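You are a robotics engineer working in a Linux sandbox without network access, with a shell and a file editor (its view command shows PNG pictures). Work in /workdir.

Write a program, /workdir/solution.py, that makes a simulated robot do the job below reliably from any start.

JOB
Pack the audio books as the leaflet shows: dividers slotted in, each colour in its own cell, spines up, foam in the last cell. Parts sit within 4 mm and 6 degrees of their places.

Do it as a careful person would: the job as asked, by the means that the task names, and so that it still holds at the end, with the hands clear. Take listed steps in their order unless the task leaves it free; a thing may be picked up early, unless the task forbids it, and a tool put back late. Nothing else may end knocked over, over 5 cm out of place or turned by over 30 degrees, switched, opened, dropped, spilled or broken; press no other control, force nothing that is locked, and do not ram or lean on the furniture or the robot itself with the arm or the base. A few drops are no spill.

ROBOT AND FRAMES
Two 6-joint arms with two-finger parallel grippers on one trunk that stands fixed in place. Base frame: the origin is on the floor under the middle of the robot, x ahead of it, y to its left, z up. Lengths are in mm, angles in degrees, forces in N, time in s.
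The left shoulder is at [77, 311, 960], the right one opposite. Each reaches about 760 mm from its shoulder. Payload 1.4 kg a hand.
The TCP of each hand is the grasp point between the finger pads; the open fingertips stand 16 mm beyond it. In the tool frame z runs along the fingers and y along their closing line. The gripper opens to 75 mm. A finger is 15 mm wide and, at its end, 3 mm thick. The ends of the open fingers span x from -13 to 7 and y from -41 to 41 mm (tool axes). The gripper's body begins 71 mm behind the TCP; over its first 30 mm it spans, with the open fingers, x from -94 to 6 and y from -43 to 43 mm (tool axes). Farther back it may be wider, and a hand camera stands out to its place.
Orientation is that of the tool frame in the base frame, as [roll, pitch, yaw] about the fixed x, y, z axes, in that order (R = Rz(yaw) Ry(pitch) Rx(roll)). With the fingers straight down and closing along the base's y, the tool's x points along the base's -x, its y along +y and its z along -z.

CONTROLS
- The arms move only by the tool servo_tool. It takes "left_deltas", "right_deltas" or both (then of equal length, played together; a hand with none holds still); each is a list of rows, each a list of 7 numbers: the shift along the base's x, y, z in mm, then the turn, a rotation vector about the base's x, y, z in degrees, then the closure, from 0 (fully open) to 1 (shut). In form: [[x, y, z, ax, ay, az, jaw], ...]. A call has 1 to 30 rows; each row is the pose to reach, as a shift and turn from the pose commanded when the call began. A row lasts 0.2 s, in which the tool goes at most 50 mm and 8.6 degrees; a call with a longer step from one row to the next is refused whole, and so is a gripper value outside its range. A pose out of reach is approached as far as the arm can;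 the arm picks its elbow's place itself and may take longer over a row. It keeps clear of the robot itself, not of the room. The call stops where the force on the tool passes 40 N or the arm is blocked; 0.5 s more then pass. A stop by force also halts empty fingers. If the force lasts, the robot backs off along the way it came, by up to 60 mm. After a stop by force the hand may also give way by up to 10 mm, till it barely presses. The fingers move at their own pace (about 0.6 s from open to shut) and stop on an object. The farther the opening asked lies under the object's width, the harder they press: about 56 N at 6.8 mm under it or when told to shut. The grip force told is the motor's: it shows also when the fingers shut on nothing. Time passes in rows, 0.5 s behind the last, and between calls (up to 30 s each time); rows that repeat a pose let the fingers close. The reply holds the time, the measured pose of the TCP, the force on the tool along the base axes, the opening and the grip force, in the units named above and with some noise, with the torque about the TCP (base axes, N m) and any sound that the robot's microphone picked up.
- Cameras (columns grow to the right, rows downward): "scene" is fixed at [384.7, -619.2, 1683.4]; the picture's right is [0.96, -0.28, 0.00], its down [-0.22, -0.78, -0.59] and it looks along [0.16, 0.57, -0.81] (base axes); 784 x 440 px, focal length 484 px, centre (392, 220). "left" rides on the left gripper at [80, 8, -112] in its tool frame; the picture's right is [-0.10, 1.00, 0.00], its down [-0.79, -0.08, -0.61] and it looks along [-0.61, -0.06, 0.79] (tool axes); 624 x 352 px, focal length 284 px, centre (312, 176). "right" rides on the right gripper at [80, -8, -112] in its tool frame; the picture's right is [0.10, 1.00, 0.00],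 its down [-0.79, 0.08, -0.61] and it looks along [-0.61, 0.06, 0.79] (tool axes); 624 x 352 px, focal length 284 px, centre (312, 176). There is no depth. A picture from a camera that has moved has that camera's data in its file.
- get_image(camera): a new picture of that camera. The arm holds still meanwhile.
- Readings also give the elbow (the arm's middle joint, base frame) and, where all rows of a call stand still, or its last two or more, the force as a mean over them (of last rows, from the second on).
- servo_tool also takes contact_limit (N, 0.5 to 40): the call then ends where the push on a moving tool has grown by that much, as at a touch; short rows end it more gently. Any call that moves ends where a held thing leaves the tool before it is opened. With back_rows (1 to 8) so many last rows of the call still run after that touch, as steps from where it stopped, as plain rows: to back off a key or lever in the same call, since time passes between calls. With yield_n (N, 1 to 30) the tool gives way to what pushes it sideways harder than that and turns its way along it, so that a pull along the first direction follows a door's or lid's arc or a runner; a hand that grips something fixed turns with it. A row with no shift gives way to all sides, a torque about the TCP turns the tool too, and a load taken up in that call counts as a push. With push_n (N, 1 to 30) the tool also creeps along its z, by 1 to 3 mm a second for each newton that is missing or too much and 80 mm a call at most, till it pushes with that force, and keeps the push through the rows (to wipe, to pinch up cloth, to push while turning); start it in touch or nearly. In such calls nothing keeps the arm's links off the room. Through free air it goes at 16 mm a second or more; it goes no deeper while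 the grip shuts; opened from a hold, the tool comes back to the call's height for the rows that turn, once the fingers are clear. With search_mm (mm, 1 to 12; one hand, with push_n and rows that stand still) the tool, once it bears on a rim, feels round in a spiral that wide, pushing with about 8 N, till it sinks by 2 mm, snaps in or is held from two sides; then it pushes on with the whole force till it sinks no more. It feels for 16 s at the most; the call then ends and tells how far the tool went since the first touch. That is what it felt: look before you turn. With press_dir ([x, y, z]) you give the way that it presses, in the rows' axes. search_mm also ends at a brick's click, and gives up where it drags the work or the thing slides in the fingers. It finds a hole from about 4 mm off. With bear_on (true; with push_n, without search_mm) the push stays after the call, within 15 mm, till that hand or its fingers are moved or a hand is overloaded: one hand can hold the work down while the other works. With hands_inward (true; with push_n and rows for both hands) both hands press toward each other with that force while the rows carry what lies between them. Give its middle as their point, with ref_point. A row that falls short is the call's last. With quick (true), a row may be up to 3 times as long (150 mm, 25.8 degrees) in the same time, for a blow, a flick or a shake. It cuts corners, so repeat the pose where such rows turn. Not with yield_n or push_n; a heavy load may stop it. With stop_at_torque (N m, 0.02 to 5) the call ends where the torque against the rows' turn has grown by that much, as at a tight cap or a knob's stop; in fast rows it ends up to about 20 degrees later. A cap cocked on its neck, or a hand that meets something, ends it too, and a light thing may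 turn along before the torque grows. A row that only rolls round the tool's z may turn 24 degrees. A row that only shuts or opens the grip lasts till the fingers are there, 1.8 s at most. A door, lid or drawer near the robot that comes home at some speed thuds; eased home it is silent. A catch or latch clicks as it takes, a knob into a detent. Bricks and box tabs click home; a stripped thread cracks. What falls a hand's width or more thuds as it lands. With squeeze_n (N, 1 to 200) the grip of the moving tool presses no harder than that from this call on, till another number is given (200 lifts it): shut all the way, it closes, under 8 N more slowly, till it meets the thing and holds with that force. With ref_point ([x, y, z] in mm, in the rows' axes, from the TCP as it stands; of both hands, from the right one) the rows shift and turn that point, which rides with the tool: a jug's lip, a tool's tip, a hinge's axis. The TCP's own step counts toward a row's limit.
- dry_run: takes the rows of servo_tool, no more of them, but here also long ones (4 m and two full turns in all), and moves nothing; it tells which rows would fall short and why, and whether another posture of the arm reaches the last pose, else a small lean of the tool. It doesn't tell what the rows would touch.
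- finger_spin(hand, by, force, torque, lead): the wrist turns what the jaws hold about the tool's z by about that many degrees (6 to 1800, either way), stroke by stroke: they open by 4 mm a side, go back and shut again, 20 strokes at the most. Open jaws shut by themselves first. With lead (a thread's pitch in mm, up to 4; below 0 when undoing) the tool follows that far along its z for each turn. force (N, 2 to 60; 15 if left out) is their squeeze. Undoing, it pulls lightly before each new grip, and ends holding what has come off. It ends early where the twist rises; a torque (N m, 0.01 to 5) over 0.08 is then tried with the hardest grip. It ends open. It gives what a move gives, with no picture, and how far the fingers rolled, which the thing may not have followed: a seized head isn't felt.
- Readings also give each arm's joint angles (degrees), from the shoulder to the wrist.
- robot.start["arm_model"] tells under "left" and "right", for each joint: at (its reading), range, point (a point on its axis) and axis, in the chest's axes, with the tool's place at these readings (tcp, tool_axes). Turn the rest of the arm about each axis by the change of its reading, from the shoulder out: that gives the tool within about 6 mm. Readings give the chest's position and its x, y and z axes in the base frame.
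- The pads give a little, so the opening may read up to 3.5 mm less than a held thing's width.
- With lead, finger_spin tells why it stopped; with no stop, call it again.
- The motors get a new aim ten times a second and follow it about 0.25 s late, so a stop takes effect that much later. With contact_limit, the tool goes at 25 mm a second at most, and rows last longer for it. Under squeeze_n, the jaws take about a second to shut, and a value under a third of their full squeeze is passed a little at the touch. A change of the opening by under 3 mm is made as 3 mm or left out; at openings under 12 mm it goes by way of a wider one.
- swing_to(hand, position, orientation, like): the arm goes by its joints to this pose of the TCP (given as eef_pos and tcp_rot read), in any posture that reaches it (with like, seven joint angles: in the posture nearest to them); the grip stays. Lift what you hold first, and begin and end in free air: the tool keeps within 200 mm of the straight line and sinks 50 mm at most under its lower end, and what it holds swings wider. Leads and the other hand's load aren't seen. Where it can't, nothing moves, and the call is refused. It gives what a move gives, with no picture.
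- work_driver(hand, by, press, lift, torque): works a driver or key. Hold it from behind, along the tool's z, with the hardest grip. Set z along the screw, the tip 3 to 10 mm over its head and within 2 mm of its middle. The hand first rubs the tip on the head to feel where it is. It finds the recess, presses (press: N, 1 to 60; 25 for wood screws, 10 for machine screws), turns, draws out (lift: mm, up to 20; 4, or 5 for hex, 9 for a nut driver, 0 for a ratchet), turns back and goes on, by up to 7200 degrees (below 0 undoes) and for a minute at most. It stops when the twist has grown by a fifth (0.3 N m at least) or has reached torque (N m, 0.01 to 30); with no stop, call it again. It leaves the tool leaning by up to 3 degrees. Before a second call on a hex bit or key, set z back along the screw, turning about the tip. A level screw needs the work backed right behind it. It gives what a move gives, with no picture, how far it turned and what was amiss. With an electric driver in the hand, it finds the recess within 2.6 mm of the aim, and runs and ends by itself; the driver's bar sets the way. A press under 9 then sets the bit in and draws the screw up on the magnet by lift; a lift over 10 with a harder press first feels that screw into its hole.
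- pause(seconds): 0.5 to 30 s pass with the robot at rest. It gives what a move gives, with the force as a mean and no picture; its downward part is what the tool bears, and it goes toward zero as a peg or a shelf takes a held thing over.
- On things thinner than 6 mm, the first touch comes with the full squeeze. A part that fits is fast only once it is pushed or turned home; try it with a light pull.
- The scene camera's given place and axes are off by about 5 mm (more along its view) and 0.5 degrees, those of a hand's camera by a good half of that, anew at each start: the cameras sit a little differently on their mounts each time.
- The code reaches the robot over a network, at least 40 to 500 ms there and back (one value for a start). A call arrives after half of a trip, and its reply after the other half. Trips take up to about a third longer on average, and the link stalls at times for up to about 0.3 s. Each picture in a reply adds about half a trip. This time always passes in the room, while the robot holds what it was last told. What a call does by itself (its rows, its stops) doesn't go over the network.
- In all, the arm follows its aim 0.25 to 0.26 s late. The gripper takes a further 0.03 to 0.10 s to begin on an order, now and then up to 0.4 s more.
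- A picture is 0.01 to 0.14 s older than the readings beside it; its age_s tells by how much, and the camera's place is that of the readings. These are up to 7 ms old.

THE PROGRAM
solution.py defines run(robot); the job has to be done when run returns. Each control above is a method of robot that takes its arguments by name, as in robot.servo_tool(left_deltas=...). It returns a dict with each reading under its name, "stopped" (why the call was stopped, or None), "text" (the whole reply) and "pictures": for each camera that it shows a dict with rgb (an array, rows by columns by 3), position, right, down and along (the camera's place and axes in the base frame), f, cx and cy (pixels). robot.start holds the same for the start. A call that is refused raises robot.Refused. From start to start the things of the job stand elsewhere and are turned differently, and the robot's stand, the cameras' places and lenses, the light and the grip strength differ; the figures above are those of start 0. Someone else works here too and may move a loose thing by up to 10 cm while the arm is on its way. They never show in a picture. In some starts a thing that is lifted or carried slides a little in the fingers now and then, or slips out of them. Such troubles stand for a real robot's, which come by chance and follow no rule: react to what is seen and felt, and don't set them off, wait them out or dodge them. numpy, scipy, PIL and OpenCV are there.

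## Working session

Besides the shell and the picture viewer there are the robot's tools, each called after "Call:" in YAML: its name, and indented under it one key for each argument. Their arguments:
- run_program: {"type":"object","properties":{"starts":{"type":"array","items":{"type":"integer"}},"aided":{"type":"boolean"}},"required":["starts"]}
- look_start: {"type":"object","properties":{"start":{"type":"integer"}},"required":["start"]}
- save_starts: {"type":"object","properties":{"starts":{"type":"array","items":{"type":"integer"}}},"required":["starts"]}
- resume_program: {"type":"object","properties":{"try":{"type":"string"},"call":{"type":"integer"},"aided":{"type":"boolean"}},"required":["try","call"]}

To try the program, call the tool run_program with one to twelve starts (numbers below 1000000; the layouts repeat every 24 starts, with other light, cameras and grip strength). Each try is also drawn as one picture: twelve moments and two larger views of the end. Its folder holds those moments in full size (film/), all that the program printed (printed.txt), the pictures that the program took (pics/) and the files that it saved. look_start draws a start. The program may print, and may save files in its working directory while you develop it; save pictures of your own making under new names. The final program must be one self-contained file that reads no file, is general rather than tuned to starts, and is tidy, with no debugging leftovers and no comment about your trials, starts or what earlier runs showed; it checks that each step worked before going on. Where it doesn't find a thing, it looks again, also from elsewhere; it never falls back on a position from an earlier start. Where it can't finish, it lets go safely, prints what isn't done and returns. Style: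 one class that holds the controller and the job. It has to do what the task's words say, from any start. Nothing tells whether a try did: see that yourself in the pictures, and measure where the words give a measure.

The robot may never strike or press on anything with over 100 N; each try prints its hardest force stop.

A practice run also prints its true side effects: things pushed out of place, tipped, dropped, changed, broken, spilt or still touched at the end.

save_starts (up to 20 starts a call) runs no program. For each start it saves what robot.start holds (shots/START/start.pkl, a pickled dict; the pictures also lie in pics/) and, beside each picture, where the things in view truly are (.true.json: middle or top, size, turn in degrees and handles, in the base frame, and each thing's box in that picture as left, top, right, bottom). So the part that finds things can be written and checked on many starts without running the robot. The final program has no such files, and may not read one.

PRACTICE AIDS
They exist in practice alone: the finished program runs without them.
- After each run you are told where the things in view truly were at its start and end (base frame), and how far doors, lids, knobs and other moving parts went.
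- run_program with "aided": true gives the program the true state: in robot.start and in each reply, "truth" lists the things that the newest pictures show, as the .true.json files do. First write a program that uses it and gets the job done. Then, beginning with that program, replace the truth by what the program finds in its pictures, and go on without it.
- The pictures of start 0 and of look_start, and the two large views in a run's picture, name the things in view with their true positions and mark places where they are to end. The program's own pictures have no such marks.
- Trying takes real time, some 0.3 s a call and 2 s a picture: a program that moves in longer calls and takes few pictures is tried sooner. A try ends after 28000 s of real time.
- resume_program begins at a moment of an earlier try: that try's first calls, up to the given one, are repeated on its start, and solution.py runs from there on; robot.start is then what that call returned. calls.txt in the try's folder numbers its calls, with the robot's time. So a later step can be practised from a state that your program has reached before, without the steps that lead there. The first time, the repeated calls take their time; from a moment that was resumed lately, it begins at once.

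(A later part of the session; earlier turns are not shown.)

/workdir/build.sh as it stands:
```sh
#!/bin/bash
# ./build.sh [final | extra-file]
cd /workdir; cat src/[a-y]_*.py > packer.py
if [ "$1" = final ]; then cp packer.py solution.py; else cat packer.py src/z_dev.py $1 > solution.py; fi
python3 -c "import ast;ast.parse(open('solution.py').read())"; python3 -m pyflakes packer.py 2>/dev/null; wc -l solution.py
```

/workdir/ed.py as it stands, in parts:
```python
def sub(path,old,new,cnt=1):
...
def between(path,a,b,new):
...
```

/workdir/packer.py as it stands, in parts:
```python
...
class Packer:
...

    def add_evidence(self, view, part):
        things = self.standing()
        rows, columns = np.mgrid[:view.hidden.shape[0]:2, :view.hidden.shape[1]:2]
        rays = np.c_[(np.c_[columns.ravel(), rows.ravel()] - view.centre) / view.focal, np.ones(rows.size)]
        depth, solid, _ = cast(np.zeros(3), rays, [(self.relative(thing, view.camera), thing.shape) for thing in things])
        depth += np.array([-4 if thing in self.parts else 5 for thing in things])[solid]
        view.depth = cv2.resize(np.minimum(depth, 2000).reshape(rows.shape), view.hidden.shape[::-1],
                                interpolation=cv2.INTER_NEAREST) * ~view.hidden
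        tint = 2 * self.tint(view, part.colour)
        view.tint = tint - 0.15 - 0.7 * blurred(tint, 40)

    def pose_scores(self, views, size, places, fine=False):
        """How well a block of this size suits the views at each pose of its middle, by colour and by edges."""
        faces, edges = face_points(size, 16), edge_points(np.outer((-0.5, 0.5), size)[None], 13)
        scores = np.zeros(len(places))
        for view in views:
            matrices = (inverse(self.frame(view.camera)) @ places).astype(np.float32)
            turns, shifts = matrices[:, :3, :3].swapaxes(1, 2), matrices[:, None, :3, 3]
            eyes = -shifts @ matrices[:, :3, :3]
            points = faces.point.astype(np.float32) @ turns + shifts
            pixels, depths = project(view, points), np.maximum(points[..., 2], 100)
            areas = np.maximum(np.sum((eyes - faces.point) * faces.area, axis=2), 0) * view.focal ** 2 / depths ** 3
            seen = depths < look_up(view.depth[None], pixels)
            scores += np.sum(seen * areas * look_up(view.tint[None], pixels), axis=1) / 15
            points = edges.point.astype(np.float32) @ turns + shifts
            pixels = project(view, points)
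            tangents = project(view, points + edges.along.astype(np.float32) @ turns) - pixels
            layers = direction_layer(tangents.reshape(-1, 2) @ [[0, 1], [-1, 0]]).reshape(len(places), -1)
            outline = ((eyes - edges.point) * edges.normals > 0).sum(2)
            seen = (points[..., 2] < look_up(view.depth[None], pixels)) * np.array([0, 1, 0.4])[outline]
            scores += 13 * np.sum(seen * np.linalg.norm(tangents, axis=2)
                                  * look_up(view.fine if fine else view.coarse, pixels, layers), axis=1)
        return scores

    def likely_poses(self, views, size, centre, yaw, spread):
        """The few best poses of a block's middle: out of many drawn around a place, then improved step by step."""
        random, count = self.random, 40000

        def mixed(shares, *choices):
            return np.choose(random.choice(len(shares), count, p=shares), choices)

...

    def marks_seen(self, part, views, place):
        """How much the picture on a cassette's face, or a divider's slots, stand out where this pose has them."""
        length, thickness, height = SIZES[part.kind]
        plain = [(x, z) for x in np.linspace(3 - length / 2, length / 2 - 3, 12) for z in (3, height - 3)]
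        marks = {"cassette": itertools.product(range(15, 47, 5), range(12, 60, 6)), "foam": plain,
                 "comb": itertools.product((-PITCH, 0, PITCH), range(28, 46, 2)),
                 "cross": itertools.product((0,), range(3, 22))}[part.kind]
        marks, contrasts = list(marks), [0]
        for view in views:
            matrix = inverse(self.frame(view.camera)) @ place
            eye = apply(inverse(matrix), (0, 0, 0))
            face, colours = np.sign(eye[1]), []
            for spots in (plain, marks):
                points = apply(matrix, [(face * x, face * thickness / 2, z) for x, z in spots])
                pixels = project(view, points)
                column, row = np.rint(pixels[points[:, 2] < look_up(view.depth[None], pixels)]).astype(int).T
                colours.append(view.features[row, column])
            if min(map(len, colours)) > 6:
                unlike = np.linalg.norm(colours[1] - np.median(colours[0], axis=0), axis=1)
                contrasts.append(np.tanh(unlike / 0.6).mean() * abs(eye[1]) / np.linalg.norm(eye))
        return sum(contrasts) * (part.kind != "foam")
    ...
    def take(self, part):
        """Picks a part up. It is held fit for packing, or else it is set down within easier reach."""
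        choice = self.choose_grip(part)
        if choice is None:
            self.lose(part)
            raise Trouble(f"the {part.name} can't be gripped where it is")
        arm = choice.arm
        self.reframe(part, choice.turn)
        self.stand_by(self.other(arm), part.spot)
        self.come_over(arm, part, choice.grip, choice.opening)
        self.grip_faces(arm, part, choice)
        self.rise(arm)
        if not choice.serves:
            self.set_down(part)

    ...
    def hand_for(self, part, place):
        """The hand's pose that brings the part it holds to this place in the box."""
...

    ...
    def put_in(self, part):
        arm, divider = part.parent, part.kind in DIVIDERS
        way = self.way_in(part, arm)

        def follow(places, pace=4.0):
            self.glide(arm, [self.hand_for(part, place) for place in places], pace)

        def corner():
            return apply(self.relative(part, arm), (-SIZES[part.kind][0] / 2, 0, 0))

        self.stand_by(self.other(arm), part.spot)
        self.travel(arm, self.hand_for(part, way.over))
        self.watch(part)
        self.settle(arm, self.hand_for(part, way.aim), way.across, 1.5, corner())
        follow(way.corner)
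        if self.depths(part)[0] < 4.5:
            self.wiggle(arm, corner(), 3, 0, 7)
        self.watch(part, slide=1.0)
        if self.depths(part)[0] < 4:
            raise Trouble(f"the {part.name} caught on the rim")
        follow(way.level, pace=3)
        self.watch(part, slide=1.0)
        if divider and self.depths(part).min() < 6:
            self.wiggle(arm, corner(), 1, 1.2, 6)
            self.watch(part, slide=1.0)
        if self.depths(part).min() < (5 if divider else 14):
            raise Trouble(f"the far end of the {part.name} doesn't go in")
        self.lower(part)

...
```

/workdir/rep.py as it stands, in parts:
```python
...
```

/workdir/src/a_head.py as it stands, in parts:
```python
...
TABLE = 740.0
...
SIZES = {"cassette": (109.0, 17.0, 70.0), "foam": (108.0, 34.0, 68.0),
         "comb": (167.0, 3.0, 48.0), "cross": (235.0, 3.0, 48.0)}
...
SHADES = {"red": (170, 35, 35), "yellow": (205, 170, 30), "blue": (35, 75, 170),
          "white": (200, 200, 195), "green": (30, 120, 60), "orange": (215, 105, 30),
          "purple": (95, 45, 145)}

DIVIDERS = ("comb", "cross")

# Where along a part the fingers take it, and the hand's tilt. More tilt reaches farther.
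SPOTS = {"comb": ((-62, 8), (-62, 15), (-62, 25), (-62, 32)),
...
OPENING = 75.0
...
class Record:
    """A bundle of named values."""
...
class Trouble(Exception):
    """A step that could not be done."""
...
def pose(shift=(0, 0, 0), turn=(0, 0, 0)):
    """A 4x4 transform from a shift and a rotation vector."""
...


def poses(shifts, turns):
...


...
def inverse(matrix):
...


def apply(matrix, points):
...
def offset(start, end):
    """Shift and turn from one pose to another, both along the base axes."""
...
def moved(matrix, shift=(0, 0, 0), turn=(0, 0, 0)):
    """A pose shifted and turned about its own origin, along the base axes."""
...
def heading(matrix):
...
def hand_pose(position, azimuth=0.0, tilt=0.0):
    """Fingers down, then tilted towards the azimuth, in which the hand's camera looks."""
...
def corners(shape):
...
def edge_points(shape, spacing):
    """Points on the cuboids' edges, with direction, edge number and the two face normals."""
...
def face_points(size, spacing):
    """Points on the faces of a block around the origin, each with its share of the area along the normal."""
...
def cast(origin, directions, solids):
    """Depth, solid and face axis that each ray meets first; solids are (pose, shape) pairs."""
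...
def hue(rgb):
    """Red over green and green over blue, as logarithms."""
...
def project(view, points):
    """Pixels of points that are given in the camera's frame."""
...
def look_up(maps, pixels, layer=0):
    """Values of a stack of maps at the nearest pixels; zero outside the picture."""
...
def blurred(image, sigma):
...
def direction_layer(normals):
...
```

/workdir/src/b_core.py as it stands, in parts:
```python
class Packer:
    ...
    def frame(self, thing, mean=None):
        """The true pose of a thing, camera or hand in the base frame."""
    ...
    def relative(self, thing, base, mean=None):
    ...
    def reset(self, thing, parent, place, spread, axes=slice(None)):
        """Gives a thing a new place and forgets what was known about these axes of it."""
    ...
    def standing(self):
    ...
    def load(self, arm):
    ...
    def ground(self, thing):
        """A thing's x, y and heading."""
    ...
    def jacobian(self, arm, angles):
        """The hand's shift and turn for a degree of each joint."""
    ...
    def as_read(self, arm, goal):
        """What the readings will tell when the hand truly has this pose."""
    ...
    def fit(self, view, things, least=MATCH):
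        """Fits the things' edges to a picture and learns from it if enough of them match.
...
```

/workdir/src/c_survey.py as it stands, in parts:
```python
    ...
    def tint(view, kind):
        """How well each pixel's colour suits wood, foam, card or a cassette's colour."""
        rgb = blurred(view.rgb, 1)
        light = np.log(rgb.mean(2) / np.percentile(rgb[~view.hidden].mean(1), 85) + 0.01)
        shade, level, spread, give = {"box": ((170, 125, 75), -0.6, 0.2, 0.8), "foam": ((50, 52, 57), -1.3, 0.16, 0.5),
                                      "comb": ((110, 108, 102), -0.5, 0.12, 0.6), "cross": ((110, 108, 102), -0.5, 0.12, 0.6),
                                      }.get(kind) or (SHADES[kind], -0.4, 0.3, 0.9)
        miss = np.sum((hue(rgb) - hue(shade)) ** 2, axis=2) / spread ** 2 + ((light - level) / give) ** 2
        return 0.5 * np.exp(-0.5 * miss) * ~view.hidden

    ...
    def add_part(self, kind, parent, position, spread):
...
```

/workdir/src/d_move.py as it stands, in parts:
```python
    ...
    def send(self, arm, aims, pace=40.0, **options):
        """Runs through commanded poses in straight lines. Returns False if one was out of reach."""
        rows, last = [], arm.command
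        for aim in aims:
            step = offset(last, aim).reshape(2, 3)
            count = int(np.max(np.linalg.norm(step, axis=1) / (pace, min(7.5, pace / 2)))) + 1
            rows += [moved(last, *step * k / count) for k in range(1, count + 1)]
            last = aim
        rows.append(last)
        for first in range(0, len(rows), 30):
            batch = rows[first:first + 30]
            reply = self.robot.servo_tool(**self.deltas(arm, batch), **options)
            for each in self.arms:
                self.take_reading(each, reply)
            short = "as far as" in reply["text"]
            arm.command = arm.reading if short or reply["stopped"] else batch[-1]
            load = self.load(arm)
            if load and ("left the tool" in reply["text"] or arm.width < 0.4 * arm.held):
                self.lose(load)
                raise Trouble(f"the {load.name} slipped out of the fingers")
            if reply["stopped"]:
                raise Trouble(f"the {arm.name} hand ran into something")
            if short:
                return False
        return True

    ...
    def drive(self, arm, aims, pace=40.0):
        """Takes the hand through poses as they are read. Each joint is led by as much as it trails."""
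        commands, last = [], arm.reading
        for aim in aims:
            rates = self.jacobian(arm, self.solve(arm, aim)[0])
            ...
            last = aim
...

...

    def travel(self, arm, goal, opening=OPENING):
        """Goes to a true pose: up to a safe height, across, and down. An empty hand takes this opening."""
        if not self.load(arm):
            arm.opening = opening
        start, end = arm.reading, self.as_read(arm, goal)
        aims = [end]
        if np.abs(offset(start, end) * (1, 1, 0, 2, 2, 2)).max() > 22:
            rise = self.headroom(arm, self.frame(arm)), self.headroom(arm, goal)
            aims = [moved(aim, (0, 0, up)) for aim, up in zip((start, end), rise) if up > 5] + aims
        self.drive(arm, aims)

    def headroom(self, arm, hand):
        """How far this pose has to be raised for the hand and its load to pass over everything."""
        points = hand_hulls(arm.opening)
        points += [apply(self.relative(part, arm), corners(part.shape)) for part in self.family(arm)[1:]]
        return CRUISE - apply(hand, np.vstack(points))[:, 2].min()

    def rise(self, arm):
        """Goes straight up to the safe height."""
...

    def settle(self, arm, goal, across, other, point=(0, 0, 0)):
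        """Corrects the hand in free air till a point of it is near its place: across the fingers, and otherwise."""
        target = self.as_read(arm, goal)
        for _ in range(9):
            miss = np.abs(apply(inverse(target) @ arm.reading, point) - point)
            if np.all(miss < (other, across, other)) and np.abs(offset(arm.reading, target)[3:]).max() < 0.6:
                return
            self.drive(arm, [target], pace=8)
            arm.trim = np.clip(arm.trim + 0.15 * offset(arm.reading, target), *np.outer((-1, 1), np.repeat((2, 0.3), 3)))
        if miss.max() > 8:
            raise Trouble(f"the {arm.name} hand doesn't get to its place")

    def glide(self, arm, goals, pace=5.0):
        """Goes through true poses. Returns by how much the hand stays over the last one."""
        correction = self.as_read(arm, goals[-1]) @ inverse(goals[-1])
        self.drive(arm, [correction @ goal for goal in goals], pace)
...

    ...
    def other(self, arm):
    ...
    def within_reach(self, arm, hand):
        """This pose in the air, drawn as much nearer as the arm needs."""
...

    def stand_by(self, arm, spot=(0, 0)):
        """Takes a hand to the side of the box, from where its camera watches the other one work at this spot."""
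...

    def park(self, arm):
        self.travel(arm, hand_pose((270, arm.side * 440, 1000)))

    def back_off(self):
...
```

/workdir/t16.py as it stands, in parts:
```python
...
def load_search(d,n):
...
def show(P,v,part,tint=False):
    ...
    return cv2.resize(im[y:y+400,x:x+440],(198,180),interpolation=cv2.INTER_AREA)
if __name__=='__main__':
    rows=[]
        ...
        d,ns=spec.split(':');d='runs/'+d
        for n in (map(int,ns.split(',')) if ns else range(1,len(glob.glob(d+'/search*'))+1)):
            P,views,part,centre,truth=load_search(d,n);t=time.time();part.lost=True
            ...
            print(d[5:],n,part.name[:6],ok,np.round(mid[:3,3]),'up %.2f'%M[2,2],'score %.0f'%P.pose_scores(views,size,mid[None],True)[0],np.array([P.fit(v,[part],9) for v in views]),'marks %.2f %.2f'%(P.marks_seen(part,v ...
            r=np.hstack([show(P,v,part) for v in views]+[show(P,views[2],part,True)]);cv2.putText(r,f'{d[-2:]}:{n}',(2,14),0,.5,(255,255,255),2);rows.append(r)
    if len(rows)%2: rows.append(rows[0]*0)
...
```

```bash
cd /workdir && grep -n -E '!!|7.9 -0.9  7.6|^GRIP|DROP' runs/015_start5/log.txt | cut -c1-190 | head -40; grep -h '!!' runs/01[45]_start*/log.txt | sed -E 's/[-0-9.]+/N/g' | cut -c1-170 | sort | uniq -c | sort -rn | head
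```

```text
54:GRIP comb divider left along=-62 tilt=8 lean=0 serves=True cost=8 #42
98:GRIP cross divider left along=-68 tilt=8 lean=0 serves=True cost=8 #70
105:DROP cross divider 72
115:GRIP cross divider right along=-68 tilt=8 lean=0 serves=True cost=8 #85
158:GRIP cross divider right along=-68 tilt=8 lean=0 serves=True cost=8 #114
165:DROP cross divider 74
175:GRIP red cassette left along=-12 tilt=18 lean=0 serves=True cost=18 #129
216:GRIP red cassette right along=-34 tilt=33 lean=0 serves=True cost=33 #156
223:DROP red cassette 83
233:GRIP yellow cassette left along=-12 tilt=18 lean=0 serves=True cost=18 #172
240:DROP yellow cassette 53
250:GRIP yellow cassette right along=-20 tilt=24 lean=0 serves=True cost=27 #188
283:   !! call 212 408.4 right hand out of reach, approached as far as the arm can: row 5 (row 5: the arm can't take that pose from this posture; short by 10.0 mm and 0.0 degrees) [[493.9, 4
291:GRIP blue cassette left along=-20 tilt=24 lean=0 serves=True cost=24 #214
298:DROP blue cassette 30
308:GRIP blue cassette right along=-20 tilt=24 lean=0 serves=True cost=28 #231
310:      try [ 7.9 -0.9  7.6  0.4  1.4 -0.3] [ 0.6  0.4  1.9  0.2 -0.3 -0. ]
323:DROP blue cassette 62
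333:GRIP white cassette left along=-28 tilt=29 lean=0 serves=True cost=29 #256
380:GRIP white cassette none
381:GRIP green cassette left along=0 tilt=5 lean=0 serves=True cost=5 #288
388:DROP green cassette 27
398:GRIP green cassette right along=-12 tilt=18 lean=0 serves=True cost=18 #305
452:GRIP orange cassette right along=0 tilt=5 lean=0 serves=True cost=5 #345
467:DROP orange cassette 51
477:GRIP orange cassette right along=-12 tilt=18 lean=0 serves=True cost=18 #370
484:DROP orange cassette 87
494:GRIP purple cassette left along=0 tilt=5 lean=0 serves=True cost=5 #387
532:GRIP purple cassette left along=0 tilt=5 lean=0 serves=True cost=5 #411
539:DROP purple cassette 82
549:GRIP foam left along=-5 tilt=12 lean=0 serves=True cost=12 #426
556:DROP foam 35
    108    !! call N N right hand out of reach, approached as far as the arm can: row N (row N: the arm would meet the other arm; short by N mm and N degrees) [[N, N, N]]
     10    !! call N N right hand out of reach, approached as far as the arm can: row N (row N: the arm can't take that pose from this posture; short by N mm and N degrees) [[N, 
      5    !! call N N left hand out of reach, approached as far as the arm can: row N (row N: the arm would meet the other arm; short by N mm and N degrees) [[N, N, N]]
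      3    !! call N N stopped in row N (left hand): the held thing left the tool; the commanded pose is now the measured one [[N, N, N]]
      2    !! call N N left hand out of reach, approached as far as the arm can: row N (row N: the arm can't take that pose from this posture; short by N mm and N degrees) [[N, N
      2    !! call N N left hand out of reach, approached as far as the arm can: row N (row N: joint N at its end (N is at the shoulder); short by N mm and N degrees) [[N, N, N]]
      1    !! call N N the left forearm leant on something, up to N N [[N, N, N]]
```

```bash
cd /workdir && grep -h '!!' runs/01[2345]_start*/log.txt | grep -v 'meet the other' | grep 'reach' | cut -c14-230 | sed 's/hand out of reach, approached as far as the arm can//' | head -20; sed -n 276,290p runs/015_start5/log.txt | cut -c1-150; sed -n 210,214p runs/015_start5/calls.txt
```

```text
2 415.8 right : row 5 (row 5: the arm can't take that pose from this posture; short by 10.0 mm and 0.0 degrees) [[481.4, 95.3, 874.4]]
8 463.3 left : row 6 (row 6: the arm can't take that pose from this posture; short by 6.0 mm and 0.0 degrees) [[506.5, 31.8, 869.2]]
0 519.6 right : row 7 (row 7: the arm can't take that pose from this posture; short by 7.0 mm and 0.0 degrees) [[491.2, 57.7, 887.8]]
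0 572.9 left : row 7 (row 7: the arm can't take that pose from this posture; short by 10.0 mm and 0.0 degrees) [[499.2, -12.9, 878.4]]
0 625.2 right : row 8 (row 8: the arm can't take that pose from this posture; short by 7.0 mm and 0.0 degrees) [[499.2, 14.0, 903.2]]
5 738.6 right : row 5 (row 5: the arm can't take that pose from this posture; short by 10.0 mm and 0.0 degrees) [[505.2, -29.1, 867.9]]
6 1099.5 left : row 7 (row 7: joint 4 at its end (1 is at the shoulder); short by 6.0 mm and 0.0 degrees) [[390.1, -41.5, 883.8]]
6 286.0 right : row 5 (row 5: the arm can't take that pose from this posture; short by 7.0 mm and 0.0 degrees) [[484.7, 99.2, 885.2]]
0 382.0 right : row 5 (row 5: the arm can't take that pose from this posture; short by 11.0 mm and 0.0 degrees) [[494.2, 55.7, 868.6]]
1 473.3 right : row 6 (row 6: the arm can't take that pose from this posture; short by 6.0 mm and 0.0 degrees) [[505.5, 19.2, 891.6]]
9 560.1 right : row 3 (row 3: the arm can't take that pose from this posture; short by 6.0 mm and 0.0 degrees) [[514.8, -23.6, 864.5]]
5 482.5 left : row 2 (row 2: joint 4 at its end (1 is at the shoulder); short by 16.0 mm and 0.0 degrees) [[552.7, 316.8, 892.4]]
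4 429.0 right : row 6 (row 6: the arm can't take that pose from this posture; short by 5.0 mm and 0.0 degrees) [[493.1, 57.9, 900.5]]
2 408.4 right : row 5 (row 5: the arm can't take that pose from this posture; short by 10.0 mm and 0.0 degrees) [[493.9, 47.5, 876.1]]
   seen [ 2.9 27.7 34.4] [111.9  27.4  36. ] in hand [-21.7  -0.2  68.4  -0.3 156.1   0.4] #207
   glide [ 3.  27.8 30.6] [112.   27.3  30.5] #208
      fit 156 view 70 left boxx4 m=0.66 z=1.0
      fit 157 view 71 right boxx4 m=0.61 z=2.2
      fit 158 view 71 right cassettex1 m=0.90 z=0.4
      fit 159 view 70 left cassettex1 m=0.67 z=0.4
   seen [ 2.9 27.8 30.6] [111.9  27.3  30.5] in hand [-21.9  -0.2  68.   -0.3 156.1   0.5] #210
   !! call 212 408.4 right hand out of reach, approached as far as the arm can: row 5 (row 5: the arm can't take that pose from this posture; short by
      fit 160 view 72 left boxx5 m=0.68 z=3.2
      fit 161 view 73 right boxx5 m=0.53 z=2.7
      fit 162 view 72 left cassettex1 m=0.86 z=0.5
      fit 163 view 73 right cassettex1 m=0.43 z=0.4
      fit 164 view 72 left cassettex1 m=0.22 z=0.5
      fit 165 view 72 left cassettex1 m=0.26 z=1.2
INSPECT yellow cassette m=0.86 [-1.7 -0.8  2.8 -3.1 -0.4  0.5] True #214
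210 404.7 s get_image
211 406.7 s servo_tool
212 408.4 s servo_tool
213 408.7 s get_image
214 409.1 s get_image
```

```bash
cd /workdir && cp -r src src_v3 && cat ed.py && python3 - <<'E'
from ed import *
sub(D,'''            arm.command = arm.reading if short or reply["stopped"] else batch[-1]
''','''            arm.command = batch[-1]
            if short or reply["stopped"]:
                arm.command, arm.trim = arm.reading, np.zeros(6)
''')
sub(D,'''            last = aim
        return self.send(arm, commands, pace)
''','''            last = aim
        arrived = self.send(arm, commands, pace)
        if not arrived:
            lead = self.jacobian(arm, arm.angles) @ (self.SAG + self.PLAY * np.sign(arm.angles - start))
            arm.command = moved(arm.reading, lead[:3], lead[3:])
        return arrived
''')
sub(D,'''        commands, last = [], arm.reading
''','''        commands, last, start = [], arm.reading, arm.angles
''')
between(D,'    def travel(','    def headroom(','''    def travel(self, arm, goal, opening=OPENING):
        """Goes to a true pose: up to a safe height, across, and down. An empty hand takes this opening."""
        if not self.load(arm):
            arm.opening = opening
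        start, end = self.frame(arm), self.as_read(arm, goal)
        step, read_step, aims = offset(start, goal), offset(arm.reading, end), []
        if np.abs(step * (1, 1, 0, 2, 2, 2)).max() > 22:
            for share in np.linspace(0, 1, 2 + int(np.linalg.norm(step[3:]) / 50)):
                height = self.headroom(arm, moved(start, *share * step.reshape(2, 3)))
                if height > 5 or 0 < share < 1:
                    aims.append(moved(moved(arm.reading, *share * read_step.reshape(2, 3)), (0, 0, max(height, 0))))
        for skipped in range(len(aims) + 1):
            if self.drive(arm, aims[skipped:] + [end]) or self.headroom(arm, self.frame(arm)) > 20:
                break
        if np.abs(offset(arm.reading, end)).max() > 25:
            raise Trouble(f"the {arm.name} hand can't go where it should")

''')
between(D,'    def settle(','    def glide(','''    def settle(self, arm, goal, across, other, point=(0, 0, 0)):
        """Corrects the hand in free air till a point of it is near its place: across the fingers, and otherwise."""
        target, scatter = self.as_read(arm, goal), np.repeat((1.5, 0.3), 3)
        for leeway in np.linspace(1, 2, 12):
            miss = np.abs(apply(inverse(target) @ arm.reading, point) - point) / (other, across, other)
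            if max(miss.max(), np.abs(offset(arm.reading, target)[3:]).max() / 0.6) < leeway:
                return
            if not self.drive(arm, [target], pace=8):
                break
            step = offset(arm.reading, target)
            arm.trim = np.clip(arm.trim + 0.7 * step - 0.5 * np.clip(step, -scatter, scatter), -5 * scatter, 5 * scatter)
        if np.abs(offset(arm.reading, target)).max() > 6:
            raise Trouble(f"the {arm.name} hand doesn't get to its place")

''')
between(D,'    def stand_by(','    def park(','''    def stand_by(self, arm, spot=(0, 0), visited=None):
        """Takes a hand to the side of the box, from where its camera watches the other one work at this spot.

        It is parked instead if the other hand is too near that post, or is about to visit a point too near it.
        """
        x, y, _ = apply(self.frame(self.box), (spot[0], 0.6 * spot[1], 0))
        post = self.within_reach(arm, hand_pose((x, y + arm.side * 228, TABLE + 235), -arm.side * 88, 32))
        busy = [self.frame(self.other(arm))[1, 3]] + ([] if visited is None else [visited[1]])
        if min(arm.side * (post[1, 3] - np.array(busy))) < 175:
            self.park(arm)
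        elif np.abs(offset(self.frame(arm), post)).max() > 25:
            self.travel(arm, post)

''')
sub(D,'''        self.travel(arm, hand_pose((270, arm.side * 440, 1000)))
''','''        place = hand_pose((270, arm.side * 440, 1000))
        if np.abs(offset(self.frame(arm), place)).max() > 25:
            self.travel(arm, place)
''')
sub(F,"self.stand_by(self.other(arm), part.spot)","self.stand_by(self.other(arm), part.spot, self.ground(part))")
sub(G,'''        self.travel(arm, self.hand_for(part, way.over))
''','''        self.travel(arm, self.hand_for(part, way.over))
        self.stand_by(self.other(arm), part.spot)
''')
E
./build.sh
```

```text
def sub(path,old,new,cnt=1):
    s=open(path).read();assert old in s,(path,old[:60]);open(path,'w').write(s.replace(old,new,cnt))
def between(path,a,b,new):
    s=open(path).read();i=s.index(a);j=s.index(b,i) if b else len(s);open(path,'w').write(s[:i]+new+s[j:])
A,B,C,S,D,E,F,G,H,Z=['src/'+n+'.py' for n in'a_head b_core c_survey c_tsearch d_move e_box f_take g_put h_job z_dev'.split()]
1802 solution.py
```

```bash
cd /workdir && python3 - <<'E'
from ed import *
between(S,'    def add_evidence(','    def marks_seen(','''    def add_evidence(self, view, part):
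        """Adds to a view the depth of the known things, and the colour and edges that they don't explain."""
        things, shape = self.standing(), view.hidden.shape
        rows, columns = np.mgrid[:shape[0]:2, :shape[1]:2]
        rays = np.c_[(np.c_[columns.ravel(), rows.ravel()] - view.centre) / view.focal, np.ones(rows.size)]
        hits = cast(np.zeros(3), rays, [(self.relative(thing, view.camera), thing.shape) for thing in things])
        depth, solid, face = (cv2.resize(each.reshape(rows.shape), shape[::-1], interpolation=cv2.INTER_NEAREST)
                              for each in (np.minimum(hits[0], 2000), hits[1], hits[2]))
        view.depth = (depth + np.array([-4 if thing in self.parts else 5 for thing in things])[solid]) * ~view.hidden
        view.tint = 2 * self.tint(view, part.colour)
        for number in np.unique(solid[~view.hidden]):
            region = (solid == number) & ~view.hidden
            view.tint[region] -= min(np.percentile(view.tint[region], 80), 0.85)
        view.tint = np.maximum(view.tint, -0.1) - 0.15
        expected = cv2.morphologyEx((3 * solid + face).astype(np.int16), cv2.MORPH_GRADIENT, np.ones((3, 3))) > 0
        weight = 1 - 0.6 * np.minimum(2 * blurred(expected.astype(np.float32), 1.5), 1)
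        view.novel = [np.minimum(maps, maps * weight) - 0.05 for maps in (view.coarse, view.fine)]

    def relief(self, centre):
        """Heights of the known things around a place, in 2 mm cells: of their cores, and with a margin."""
        heights = np.full((1, 300, 300), TABLE, np.float32)
        for thing in self.standing():
            for cuboid in thing.shape:
                points = apply(self.frame(thing), corners(cuboid[None]))
                cells, mask = np.rint((points[:, :2] - centre[:2]) / 2 + 150), np.zeros((300, 300), np.uint8)
                cv2.fillConvexPoly(mask, cv2.convexHull(cells.astype(np.int32)), 1)
                heights[0] = np.maximum(heights[0], mask * points[:, 2].max())
        maps = np.array([cv2.erode(heights[0], np.ones((3, 3))), cv2.dilate(heights[0], np.ones((5, 5)))])
        return Record(maps=maps - TABLE, corner=centre[:2] - 300)

    @staticmethod
    def gaps_below(relief, size, places):
        """How far a block is above the cores and above the margins of what is under it."""
        points = edge_points(np.outer((-0.5, 0.5), size)[None], 7).point.astype(np.float32)
        points = points @ places[:, :3, :3].swapaxes(1, 2).astype(np.float32) + places[:, None, :3, 3]
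        cells = (points[..., :2] - relief.corner) / 2
        return [np.min(points[..., 2] - look_up(relief.maps, cells, layer), axis=1) - TABLE for layer in (0, 1)]

    def pose_scores(self, views, size, places, fine=False):
        """How well a block of this size suits the views at each pose of its middle, by colour and by edges."""
        faces, edges = face_points(size, 16), edge_points(np.outer((-0.5, 0.5), size)[None], 13)
        scores = np.zeros(len(places))
        for view in views:
            matrices = (inverse(self.frame(view.camera)) @ places).astype(np.float32)
            turns, shifts = matrices[:, :3, :3].swapaxes(1, 2), matrices[:, None, :3, 3]
            eyes = -shifts @ matrices[:, :3, :3]
            points = faces.point.astype(np.float32) @ turns + shifts
            pixels, depths = project(view, points), np.maximum(points[..., 2], 100)
            areas = np.maximum(np.sum((eyes - faces.point) * faces.area, axis=2), 0) * view.focal ** 2 / depths ** 3
            seen = depths < look_up(view.depth[None], pixels)
            scores += np.sum(seen * areas * look_up(view.tint[None], pixels), axis=1) / 15
            points = edges.point.astype(np.float32) @ turns + shifts
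            pixels = project(view, points)
            tangents = project(view, points + edges.along.astype(np.float32) @ turns) - pixels
            layers = direction_layer(tangents.reshape(-1, 2) @ [[0, 1], [-1, 0]]).reshape(len(places), -1)
            outline = ((eyes - edges.point) * edges.normals > 0).sum(2)
            seen = (points[..., 2] < look_up(view.depth[None], pixels)) * np.array([0, 1, 0.4])[outline]
            scores += 13 * np.sum(seen * np.linalg.norm(tangents, axis=2)
                                  * look_up(view.novel[int(fine)], pixels, layers), axis=1)
        return scores

    def drawn_poses(self, relief, size, centre, yaw, spread, count=4000):
        """Random poses of a block's middle around a place, resting on whatever is there."""
        def mixed(shares, *choices):
            return np.choose(self.random.choice(len(shares), count, p=shares), choices)

        anyhow, about = self.random.uniform(-90, 90, (3, count)), self.random.normal(size=(3, count))
        angles = np.c_[mixed((0.3, 0.3, 0.4), 0, 90, anyhow[0]),
                       mixed((0.5, 0.45, 0.05), 0, 10 * about[1], anyhow[1]),
                       mixed((0.3, 0.3, 0.4), yaw + 2 * about[2], yaw + 15 * about[2], anyhow[2])]
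        around = mixed((0.3, 0.7), 12, spread)[:, None] * self.random.normal(size=(count, 2))
        places = poses(np.c_[centre[:2] + around, np.zeros(count)], Rotation.from_euler("xyz", angles, degrees=True))
        places[:, 2, 3] = -mixed((0.6, 0.4), *self.gaps_below(relief, size, places))
        return places

    def likeliest_pose(self, views, size, centre, yaw, spread):
        """The pose of a block's middle and its score: the best of many drawn ones, improved step by step."""
        relief = self.relief(centre)
        places = [self.drawn_poses(relief, size, centre, yaw, spread) for _ in range(10)]
        scores = np.concatenate([self.pose_scores(views, size, part) for part in places])
        places = np.vstack(places)[np.argsort(-scores)]
        for step, kept in zip(np.geomspace(7, 0.5, 16), np.geomspace(200, 20, 16).astype(int)):
            noise = step * self.random.normal(size=(kept, 30, 6)) * (self.random.uniform(size=(kept, 30, 6)) < 0.5)
            noise[:, 0], noise = 0, noise.reshape(-1, 6)
            trials = np.repeat(places[:kept], 30, axis=0) @ poses(
                noise[:, :3], Rotation.from_rotvec(noise[:, 3:] * 2 / size[[2, 0, 0]]))
            cores, margins = self.gaps_below(relief, size, trials)
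            trials[:, 2, 3] += np.maximum(-cores - 3, 0) - np.maximum(margins - 3, 0)
            scores = self.pose_scores(views, size, trials, step < 1.3).reshape(kept, -1)
            places = trials[np.arange(kept) * 30 + scores.argmax(1)][np.argsort(-scores.max(1))]
        return places[0], scores.max()

    def locate(self, part, views, centre, yaw, spread):
        """Finds a part's pose in the views, and which of its long edges is its top."""
        size = np.array(SIZES[part.kind])
        for view in views:
            self.add_evidence(view, part)
        middle, score = self.likeliest_pose(views, size, centre, yaw, spread)
        ways = [middle @ pose(turn=(roll, 0, 0)) @ pose((0, 0, -size[2] / 2)) for roll in (0, 180)]
        place = max(ways, key=lambda way: self.marks_seen(part, views, way) + 0.3 * way[2, 2])
        self.reset(part, None, place, (2, 2, 2, 2, 1, 1))
        matches = [self.fit(view, [part]) for view in views]
        part.lost = not (np.sum(np.nan_to_num(matches)) > 1.0 and score > 60)
        return not part.lost

''')
E
./build.sh; cat > t17.py <<'E'
from t16 import *
from multiprocessing import Pool
def one(a):
    d,n=a;P,views,part,centre,truth=load_search(d,n);t=time.time();part.lost=True
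    if os.environ.get('NEG'):
        centre=centre+np.array([0,(-1 if centre[1]>0 else 1)*150,0])*0
        yaw=heading(P.frame(part));ok=P.locate(part,views,centre,yaw,45)
        q=P.add_part(part.kind,None,(0,0,0),np.zeros(6));q.colour=part.colour;q.name='NEG'+part.name;q.lost=True;part.lost=False;part=q
        ok=P.locate(part,views,centre,yaw,80)
    else: ok=P.locate(part,views,centre,heading(P.frame(part)),45)
    M=P.frame(part);size=np.array(SIZES[part.kind]);mid=M@pose((0,0,size[2]/2))
    flip=mid@pose(turn=(180,0,0))@pose((0,0,-size[2]/2))
    s=f"{d[5:8]}_{d[14:]:2} {n:2} {part.name[:6]:6} {ok!s:5} {np.round(mid[:3,3])} up {M[2,2]:.2f} sc {P.pose_scores(views,size,mid[None],True)[0]:.0f} {np.round([P.fit(v,[part],9) for v in views],2)} mk {P.marks_seen(part,views,M):.1f} {P.marks_seen(part,views,flip):.1f} {time.time()-t:.0f}s"
    r=np.hstack([show(P,v,part) for v in views][:3]+[show(P,views[-1],part,True)]);cv2.putText(r,f'{d[-2:]}:{n}',(2,14),0,.5,(255,255,255),2)
    return s,r
if __name__=='__main__':
    jobs=[]
    for spec in sys.argv[2:]:
        d,ns=spec.split(':');d='runs/'+d
        jobs+=[(d,n) for n in (map(int,ns.split(',')) if ns else range(1,len(glob.glob(d+'/search*'))+1))]
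    out=Pool(2).map(one,jobs,1);rows=[r for s,r in out];print('\n'.join(s for s,r in out))
    if len(rows)%2: rows.append(rows[0]*0)
    cv2.imwrite(sys.argv[1],np.vstack([np.hstack(rows[i:i+2]) for i in range(0,len(rows),2)]))
E
export OMP_NUM_THREADS=1 OPENBLAS_NUM_THREADS=1; python3 t17.py v/m.png 015_start2:1,2,5 015_start5:1,2 015_start13:1,2,6 015_start20:1,2,7,12
```

```text
1829 solution.py
015_2   1 cross  True  [481. 478. 771.] up 1.00 sc 527 [0.65 0.41 0.64] mk 0.8 0.1 6s
015_2   2 cross  True  [ 503. -322.  785.] up 1.00 sc 523 [0.82 0.62 0.54] mk 0.8 0.4 6s
015_2   5 white  True  [ 415. -283.  770.] up 0.01 sc 190 [0.89 0.76 0.76] mk 1.5 0.4 5s
015_5   1 cross  True  [510. 502. 757.] up -0.45 sc 661 [0.66 0.78 0.57] mk 1.5 0.1 6s
015_5   2 cross  True  [ 486. -353.  747.] up -0.09 sc 840 [0.67 0.21 0.45] mk 1.7 0.3 6s
015_13  1 cross  True  [491. 492. 771.] up 1.00 sc 347 [0.66 0.46 0.37] mk 0.8 0.1 6s
015_13  2 cross  True  [ 491. -314.  771.] up 1.00 sc 526 [0.83 0.64 0.61] mk 0.7 0.3 6s
015_13  6 white  True  [ 429. -225.  782.] up 1.00 sc 186 [0.84 0.67 0.72] mk 0.6 0.5 5s
015_20  1 cross  True  [496. 488. 771.] up 1.00 sc 696 [0.78 0.64 0.67] mk 1.0 0.1 6s
015_20  2 cross  True  [ 505. -311.  771.] up 1.00 sc 588 [0.86 0.78 0.67] mk 0.7 0.3 6s
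015_20  7 white  True  [ 447. -244.  796.] up 1.00 sc 349 [0.87 0.82 0.77] mk 0.6 0.5 4s
015_20 12 foam   True  [792. 254. 756.] up -0.01 sc 597 [0.11 0.74 0.81] mk 0.0 0.0 5s
```

View /workdir/v/m.png

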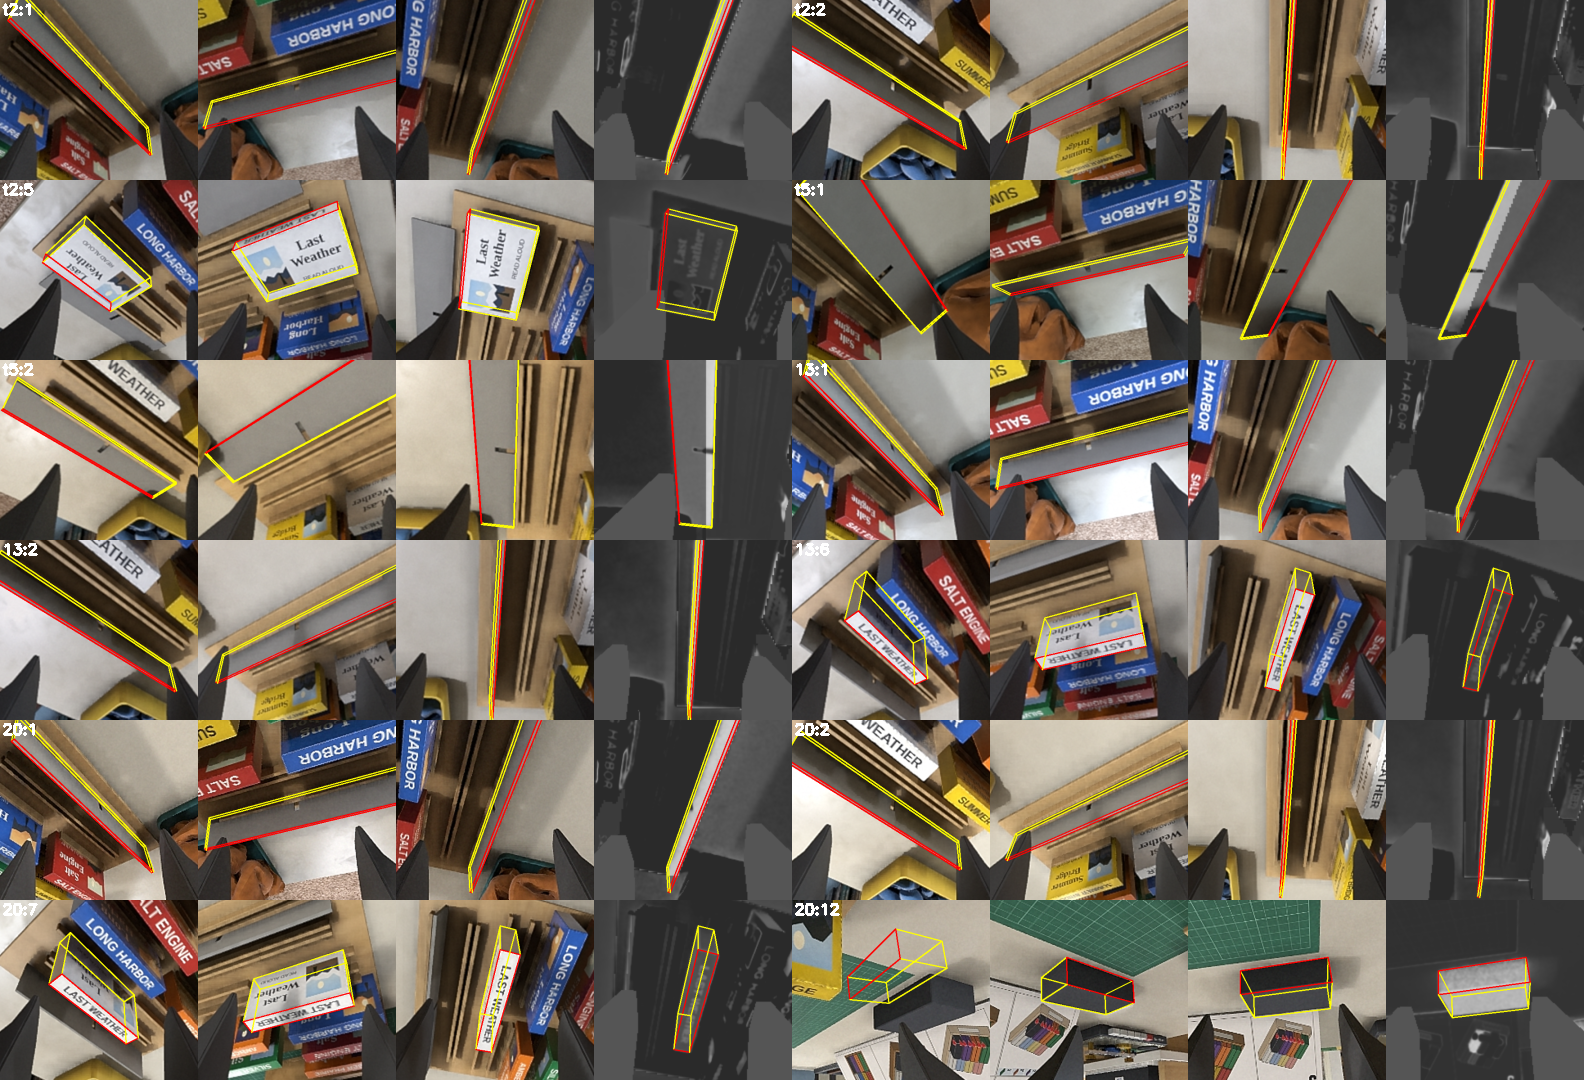

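```bash
cd /workdir && python3 - <<'E'
from ed import *
between(C,'''        shade, level, spread, give = {"box"''','''        miss = np.sum((hue(rgb)''','''        shade, level, spread, give = LOOKS.get(kind) or (SHADES[kind], -0.4, 0.3, 0.9)
''')
sub(A,'''
DIVIDERS = ("comb", "cross")
''','''# Shade, brightness against the picture's light parts, and the leeway of both, where not as for a coloured cassette.
LOOKS = {"box": ((170, 125, 75), -0.6, 0.2, 0.8), "foam": ((50, 52, 57), -1.3, 0.16, 0.5),
         "comb": ((110, 108, 102), -0.5, 0.12, 0.6), "cross": ((110, 108, 102), -0.5, 0.12, 0.6),
         "white": (SHADES["white"], 0.1, 0.16, 0.5)}

DIVIDERS = ("comb", "cross")
''')
E
./build.sh; export OMP_NUM_THREADS=1 OPENBLAS_NUM_THREADS=1; python3 t17.py v/m.png 015_start2: 015_start5: 015_start13: 015_start20: | awk '{$1="";print}' | cut -c1-95; NEG=1 python3 t17.py v/n.png 015_start2:1,2,4,5,10 015_start5:1,4,8 015_start13:2,6 015_start20:7,12
```

```text
1831 solution.py
 1 cross True [481. 478. 771.] up 1.00 sc 527 [0.65 0.41 0.64] mk 0.8 0.1 6s
 2 cross True [ 503. -322. 785.] up 1.00 sc 523 [0.82 0.62 0.54] mk 0.8 0.4 5s
 3 blue c True [422. 399. 782.] up 1.00 sc 420 [0.73 0.5 0.49] mk 0.9 0.9 4s
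 4 blue c True [ 422. -192. 782.] up 1.00 sc 337 [0.46 0.63 0.43] mk 0.9 0.9 4s
 5 white True [ 415. -283. 769.] up 0.01 sc 316 [0.88 0.76 0.75] mk 1.5 0.4 4s
 6 green True [411. 359. 782.] up 1.00 sc 298 [0.71 0.69 0.74] mk 0.9 0.9 4s
 7 orange True [ 407. -126. 800.] up 0.74 sc 204 [0.42 0.51 0.36] mk 0.8 1.0 4s
 8 orange True [ 555. -194. 781.] up 1.00 sc 359 [0.75 0.49 0.68] mk 1.2 0.9 4s
 9 purple True [415. 328. 789.] up 0.95 sc 194 [0.5 0.55 0.3 ] mk 0.9 0.7 4s
 10 foam True [453. 209. 773.] up 1.00 sc 860 [0.74 0.48 0.63] mk 0.0 0.0 5s
 1 cross True [510. 502. 757.] up -0.45 sc 661 [0.66 0.78 0.57] mk 1.5 0.1 5s
 2 cross True [ 486. -353. 747.] up -0.09 sc 840 [0.67 0.21 0.45] mk 1.7 0.3 5s
 3 red ca True [ 431. -160. 782.] up 1.00 sc 224 [0.74 0.67 0.3 ] mk 0.8 0.6 4s
 4 yellow True [556. 385. 768.] up -0.01 sc 504 [0.71 0.69 0.65] mk 2.2 1.2 4s
 5 blue c True [426. 397. 782.] up 1.00 sc 474 [0.76 0.61 0.52] mk 0.9 0.8 4s
 6 blue c True [ 420. -207. 787.] up 0.94 sc 200 [0.7 0.5 0.62] mk 0.7 0.7 4s
 7 green True [440. 359. 782.] up 1.00 sc 270 [0.68 0.72 0.72] mk 0.9 0.9 4s
 8 orange True [425. -96. 781.] up 0.67 sc 332 [0.66 0.53 0.34] mk 1.9 1.7 4s
 9 orange True [ 561. -222. 769.] up -0.01 sc 797 [0.81 0.64 0.8 ] mk 2.1 1.4 4s
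 10 purple True [422. 337. 796.] up 1.00 sc 86 [0.18 0.5 0.42] mk 0.8 0.8 4s
 11 foam True [447. 231. 774.] up 1.00 sc 761 [0.68 0.61 0.44] mk 0.0 0.0 5s
 1 cross True [491. 492. 771.] up 1.00 sc 347 [0.66 0.46 0.37] mk 0.8 0.1 5s
 2 cross True [ 491. -314. 771.] up 1.00 sc 526 [0.83 0.64 0.61] mk 0.7 0.3 5s
 3 red ca True [ 430. -152. 783.] up 0.99 sc 211 [0.56 0.56 0.33] mk 0.9 1.0 4s
 4 blue c True [424. 408. 782.] up 1.00 sc 471 [0.83 0.36 0.54] mk 0.9 0.9 4s
 5 blue c True [ 424. -184. 782.] up 1.00 sc 328 [0.79 0.71 0.31] mk 1.0 0.9 4s
 6 white True [ 429. -225. 782.] up 1.00 sc 408 [0.83 0.66 0.73] mk 0.6 0.5 4s
 7 orange False [ 572. -161. 763.] up 0.09 sc 426 [0.18 0.3 0.38] mk 1.8 1.7 4s
 1 cross True [496. 488. 771.] up 1.00 sc 696 [0.78 0.64 0.67] mk 1.0 0.1 6s
 2 cross True [ 505. -311. 771.] up 1.00 sc 588 [0.86 0.78 0.67] mk 0.7 0.3 6s
 3 red ca True [ 420. -153. 782.] up 1.00 sc 252 [0.78 0.67 0.59] mk 0.9 0.8 4s
 4 yellow True [561. 360. 781.] up 1.00 sc 445 [0.9 0.8 0.66] mk 1.1 0.8 4s
 5 blue c True [425. 427. 769.] up 0.00 sc 518 [0.75 0.79 0.72] mk 1.7 1.1 4s
 6 blue c True [ 421. -192. 783.] up 1.00 sc 329 [0.75 0.63 0.69] mk 1.0 0.9 4s
 7 white True [ 447. -244. 796.] up 1.00 sc 709 [0.88 0.82 0.77] mk 0.6 0.5 4s
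 8 green True [426. 360. 782.] up 1.00 sc 355 [0.85 0.88 0.72] mk 0.9 0.9 4s
 9 orange True [ 437. -112. 782.] up 1.00 sc 438 [0.84 0.66 0.81] mk 1.0 1.0 4s
 10 orange True [ 562. -219. 768.] up -0.00 sc 632 [0.82 0.66 0.79] mk 2.1 1.4 4s
 11 purple True [433. 329. 789.] up 0.95 sc 147 [0.57 0.45 0.3 ] mk 0.9 0.6 4s
 12 foam True [792. 254. 756.] up -0.01 sc 597 [0.11 0.74 0.81] mk 0.0 0.0 5s
015_2   1 NEGcro False [549. 614. 766.] up 0.74 sc 211 [0.32 0.1  0.26] mk 0.2 0.1 11s
015_2   2 NEGcro False [ 557. -449.  772.] up 0.82 sc 158 [0.42 0.06 0.17] mk 0.0 0.0 11s
015_2   4 NEGblu True  [ 501. -331.  841.] up 0.97 sc 48 [0.32 0.73 0.18] mk 0.9 0.9 9s
015_2   5 NEGwhi False [ 363. -403.  779.] up 0.83 sc 91 [0.7 nan 0. ] mk 0.0 0.0 8s
015_2  10 NEGfoa False [406. 408. 840.] up 0.06 sc 143 [ nan 0.13 0.07] mk 0.0 0.0 10s
015_5   1 NEGcro False [518. 492. 777.] up 0.71 sc 197 [0.03 0.07 0.21] mk 1.2 1.4 11s
015_5   4 NEGyel False [716. 186. 769.] up 0.59 sc 40 [0.44 0.05  nan] mk 0.0 0.0 9s
015_5   8 NEGora False [ 246. -120.  784.] up 0.98 sc 47 [0.21 0.48  nan] mk 0.0 0.0 9s
015_13  2 NEGcro False [ 547. -455.  786.] up 0.80 sc 274 [0.34 0.35 0.27] mk 0.0 0.0 11s
015_13  6 NEGwhi False [ 430. -317.  798.] up 0.94 sc 137 [0.09 0.62 0.01] mk 0.9 0.3 9s
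015_20  7 NEGwhi False [ 377. -402.  776.] up 0.84 sc 86 [0.93  nan 0.  ] mk 0.1 0.0 9s
015_20 12 NEGfoa True  [833. 255. 801.] up 0.14 sc 288 [0.42 0.37 0.33] mk 0.0 0.0 10s
```

```bash
cd /workdir && sed -i 's/cv2.erode(heights\[0\], np.ones((3, 3)))/cv2.erode(heights[0], np.ones((7, 7)))/' src/c_tsearch.py && ./build.sh; export OMP_NUM_THREADS=1 OPENBLAS_NUM_THREADS=1; python3 t17.py v/m.png 015_start2:7,9 015_start5:6,8,10 015_start13:3,7 015_start20:11
```

```text
1831 solution.py
015_2   7 orange True  [ 408. -137.  793.] up 0.93 sc 341 [0.69 0.68 0.47] mk 0.6 0.5 5s
015_2   9 purple True  [417. 335. 788.] up 0.83 sc 201 [0.85 0.59 0.52] mk 1.4 0.8 5s
015_5   6 blue c True  [ 420. -207.  787.] up 0.94 sc 197 [0.71 0.48 0.62] mk 0.7 0.7 5s
015_5   8 orange True  [424. -97. 781.] up 0.70 sc 367 [0.77 0.71 0.51] mk 1.8 1.7 5s
015_5  10 purple True  [424. 345. 794.] up 0.96 sc 236 [0.6  0.78 0.68] mk 0.9 0.8 4s
015_13  3 red ca True  [ 430. -151.  782.] up 1.00 sc 191 [0.63 0.67 0.33] mk 0.9 0.9 5s
015_13  7 orange False [ 572. -161.  763.] up 0.09 sc 426 [0.18 0.3  0.38] mk 1.8 1.7 4s
015_20 11 purple True  [436. 334. 790.] up 0.83 sc 176 [0.67 0.58 0.61] mk 1.3 0.6 5s
```

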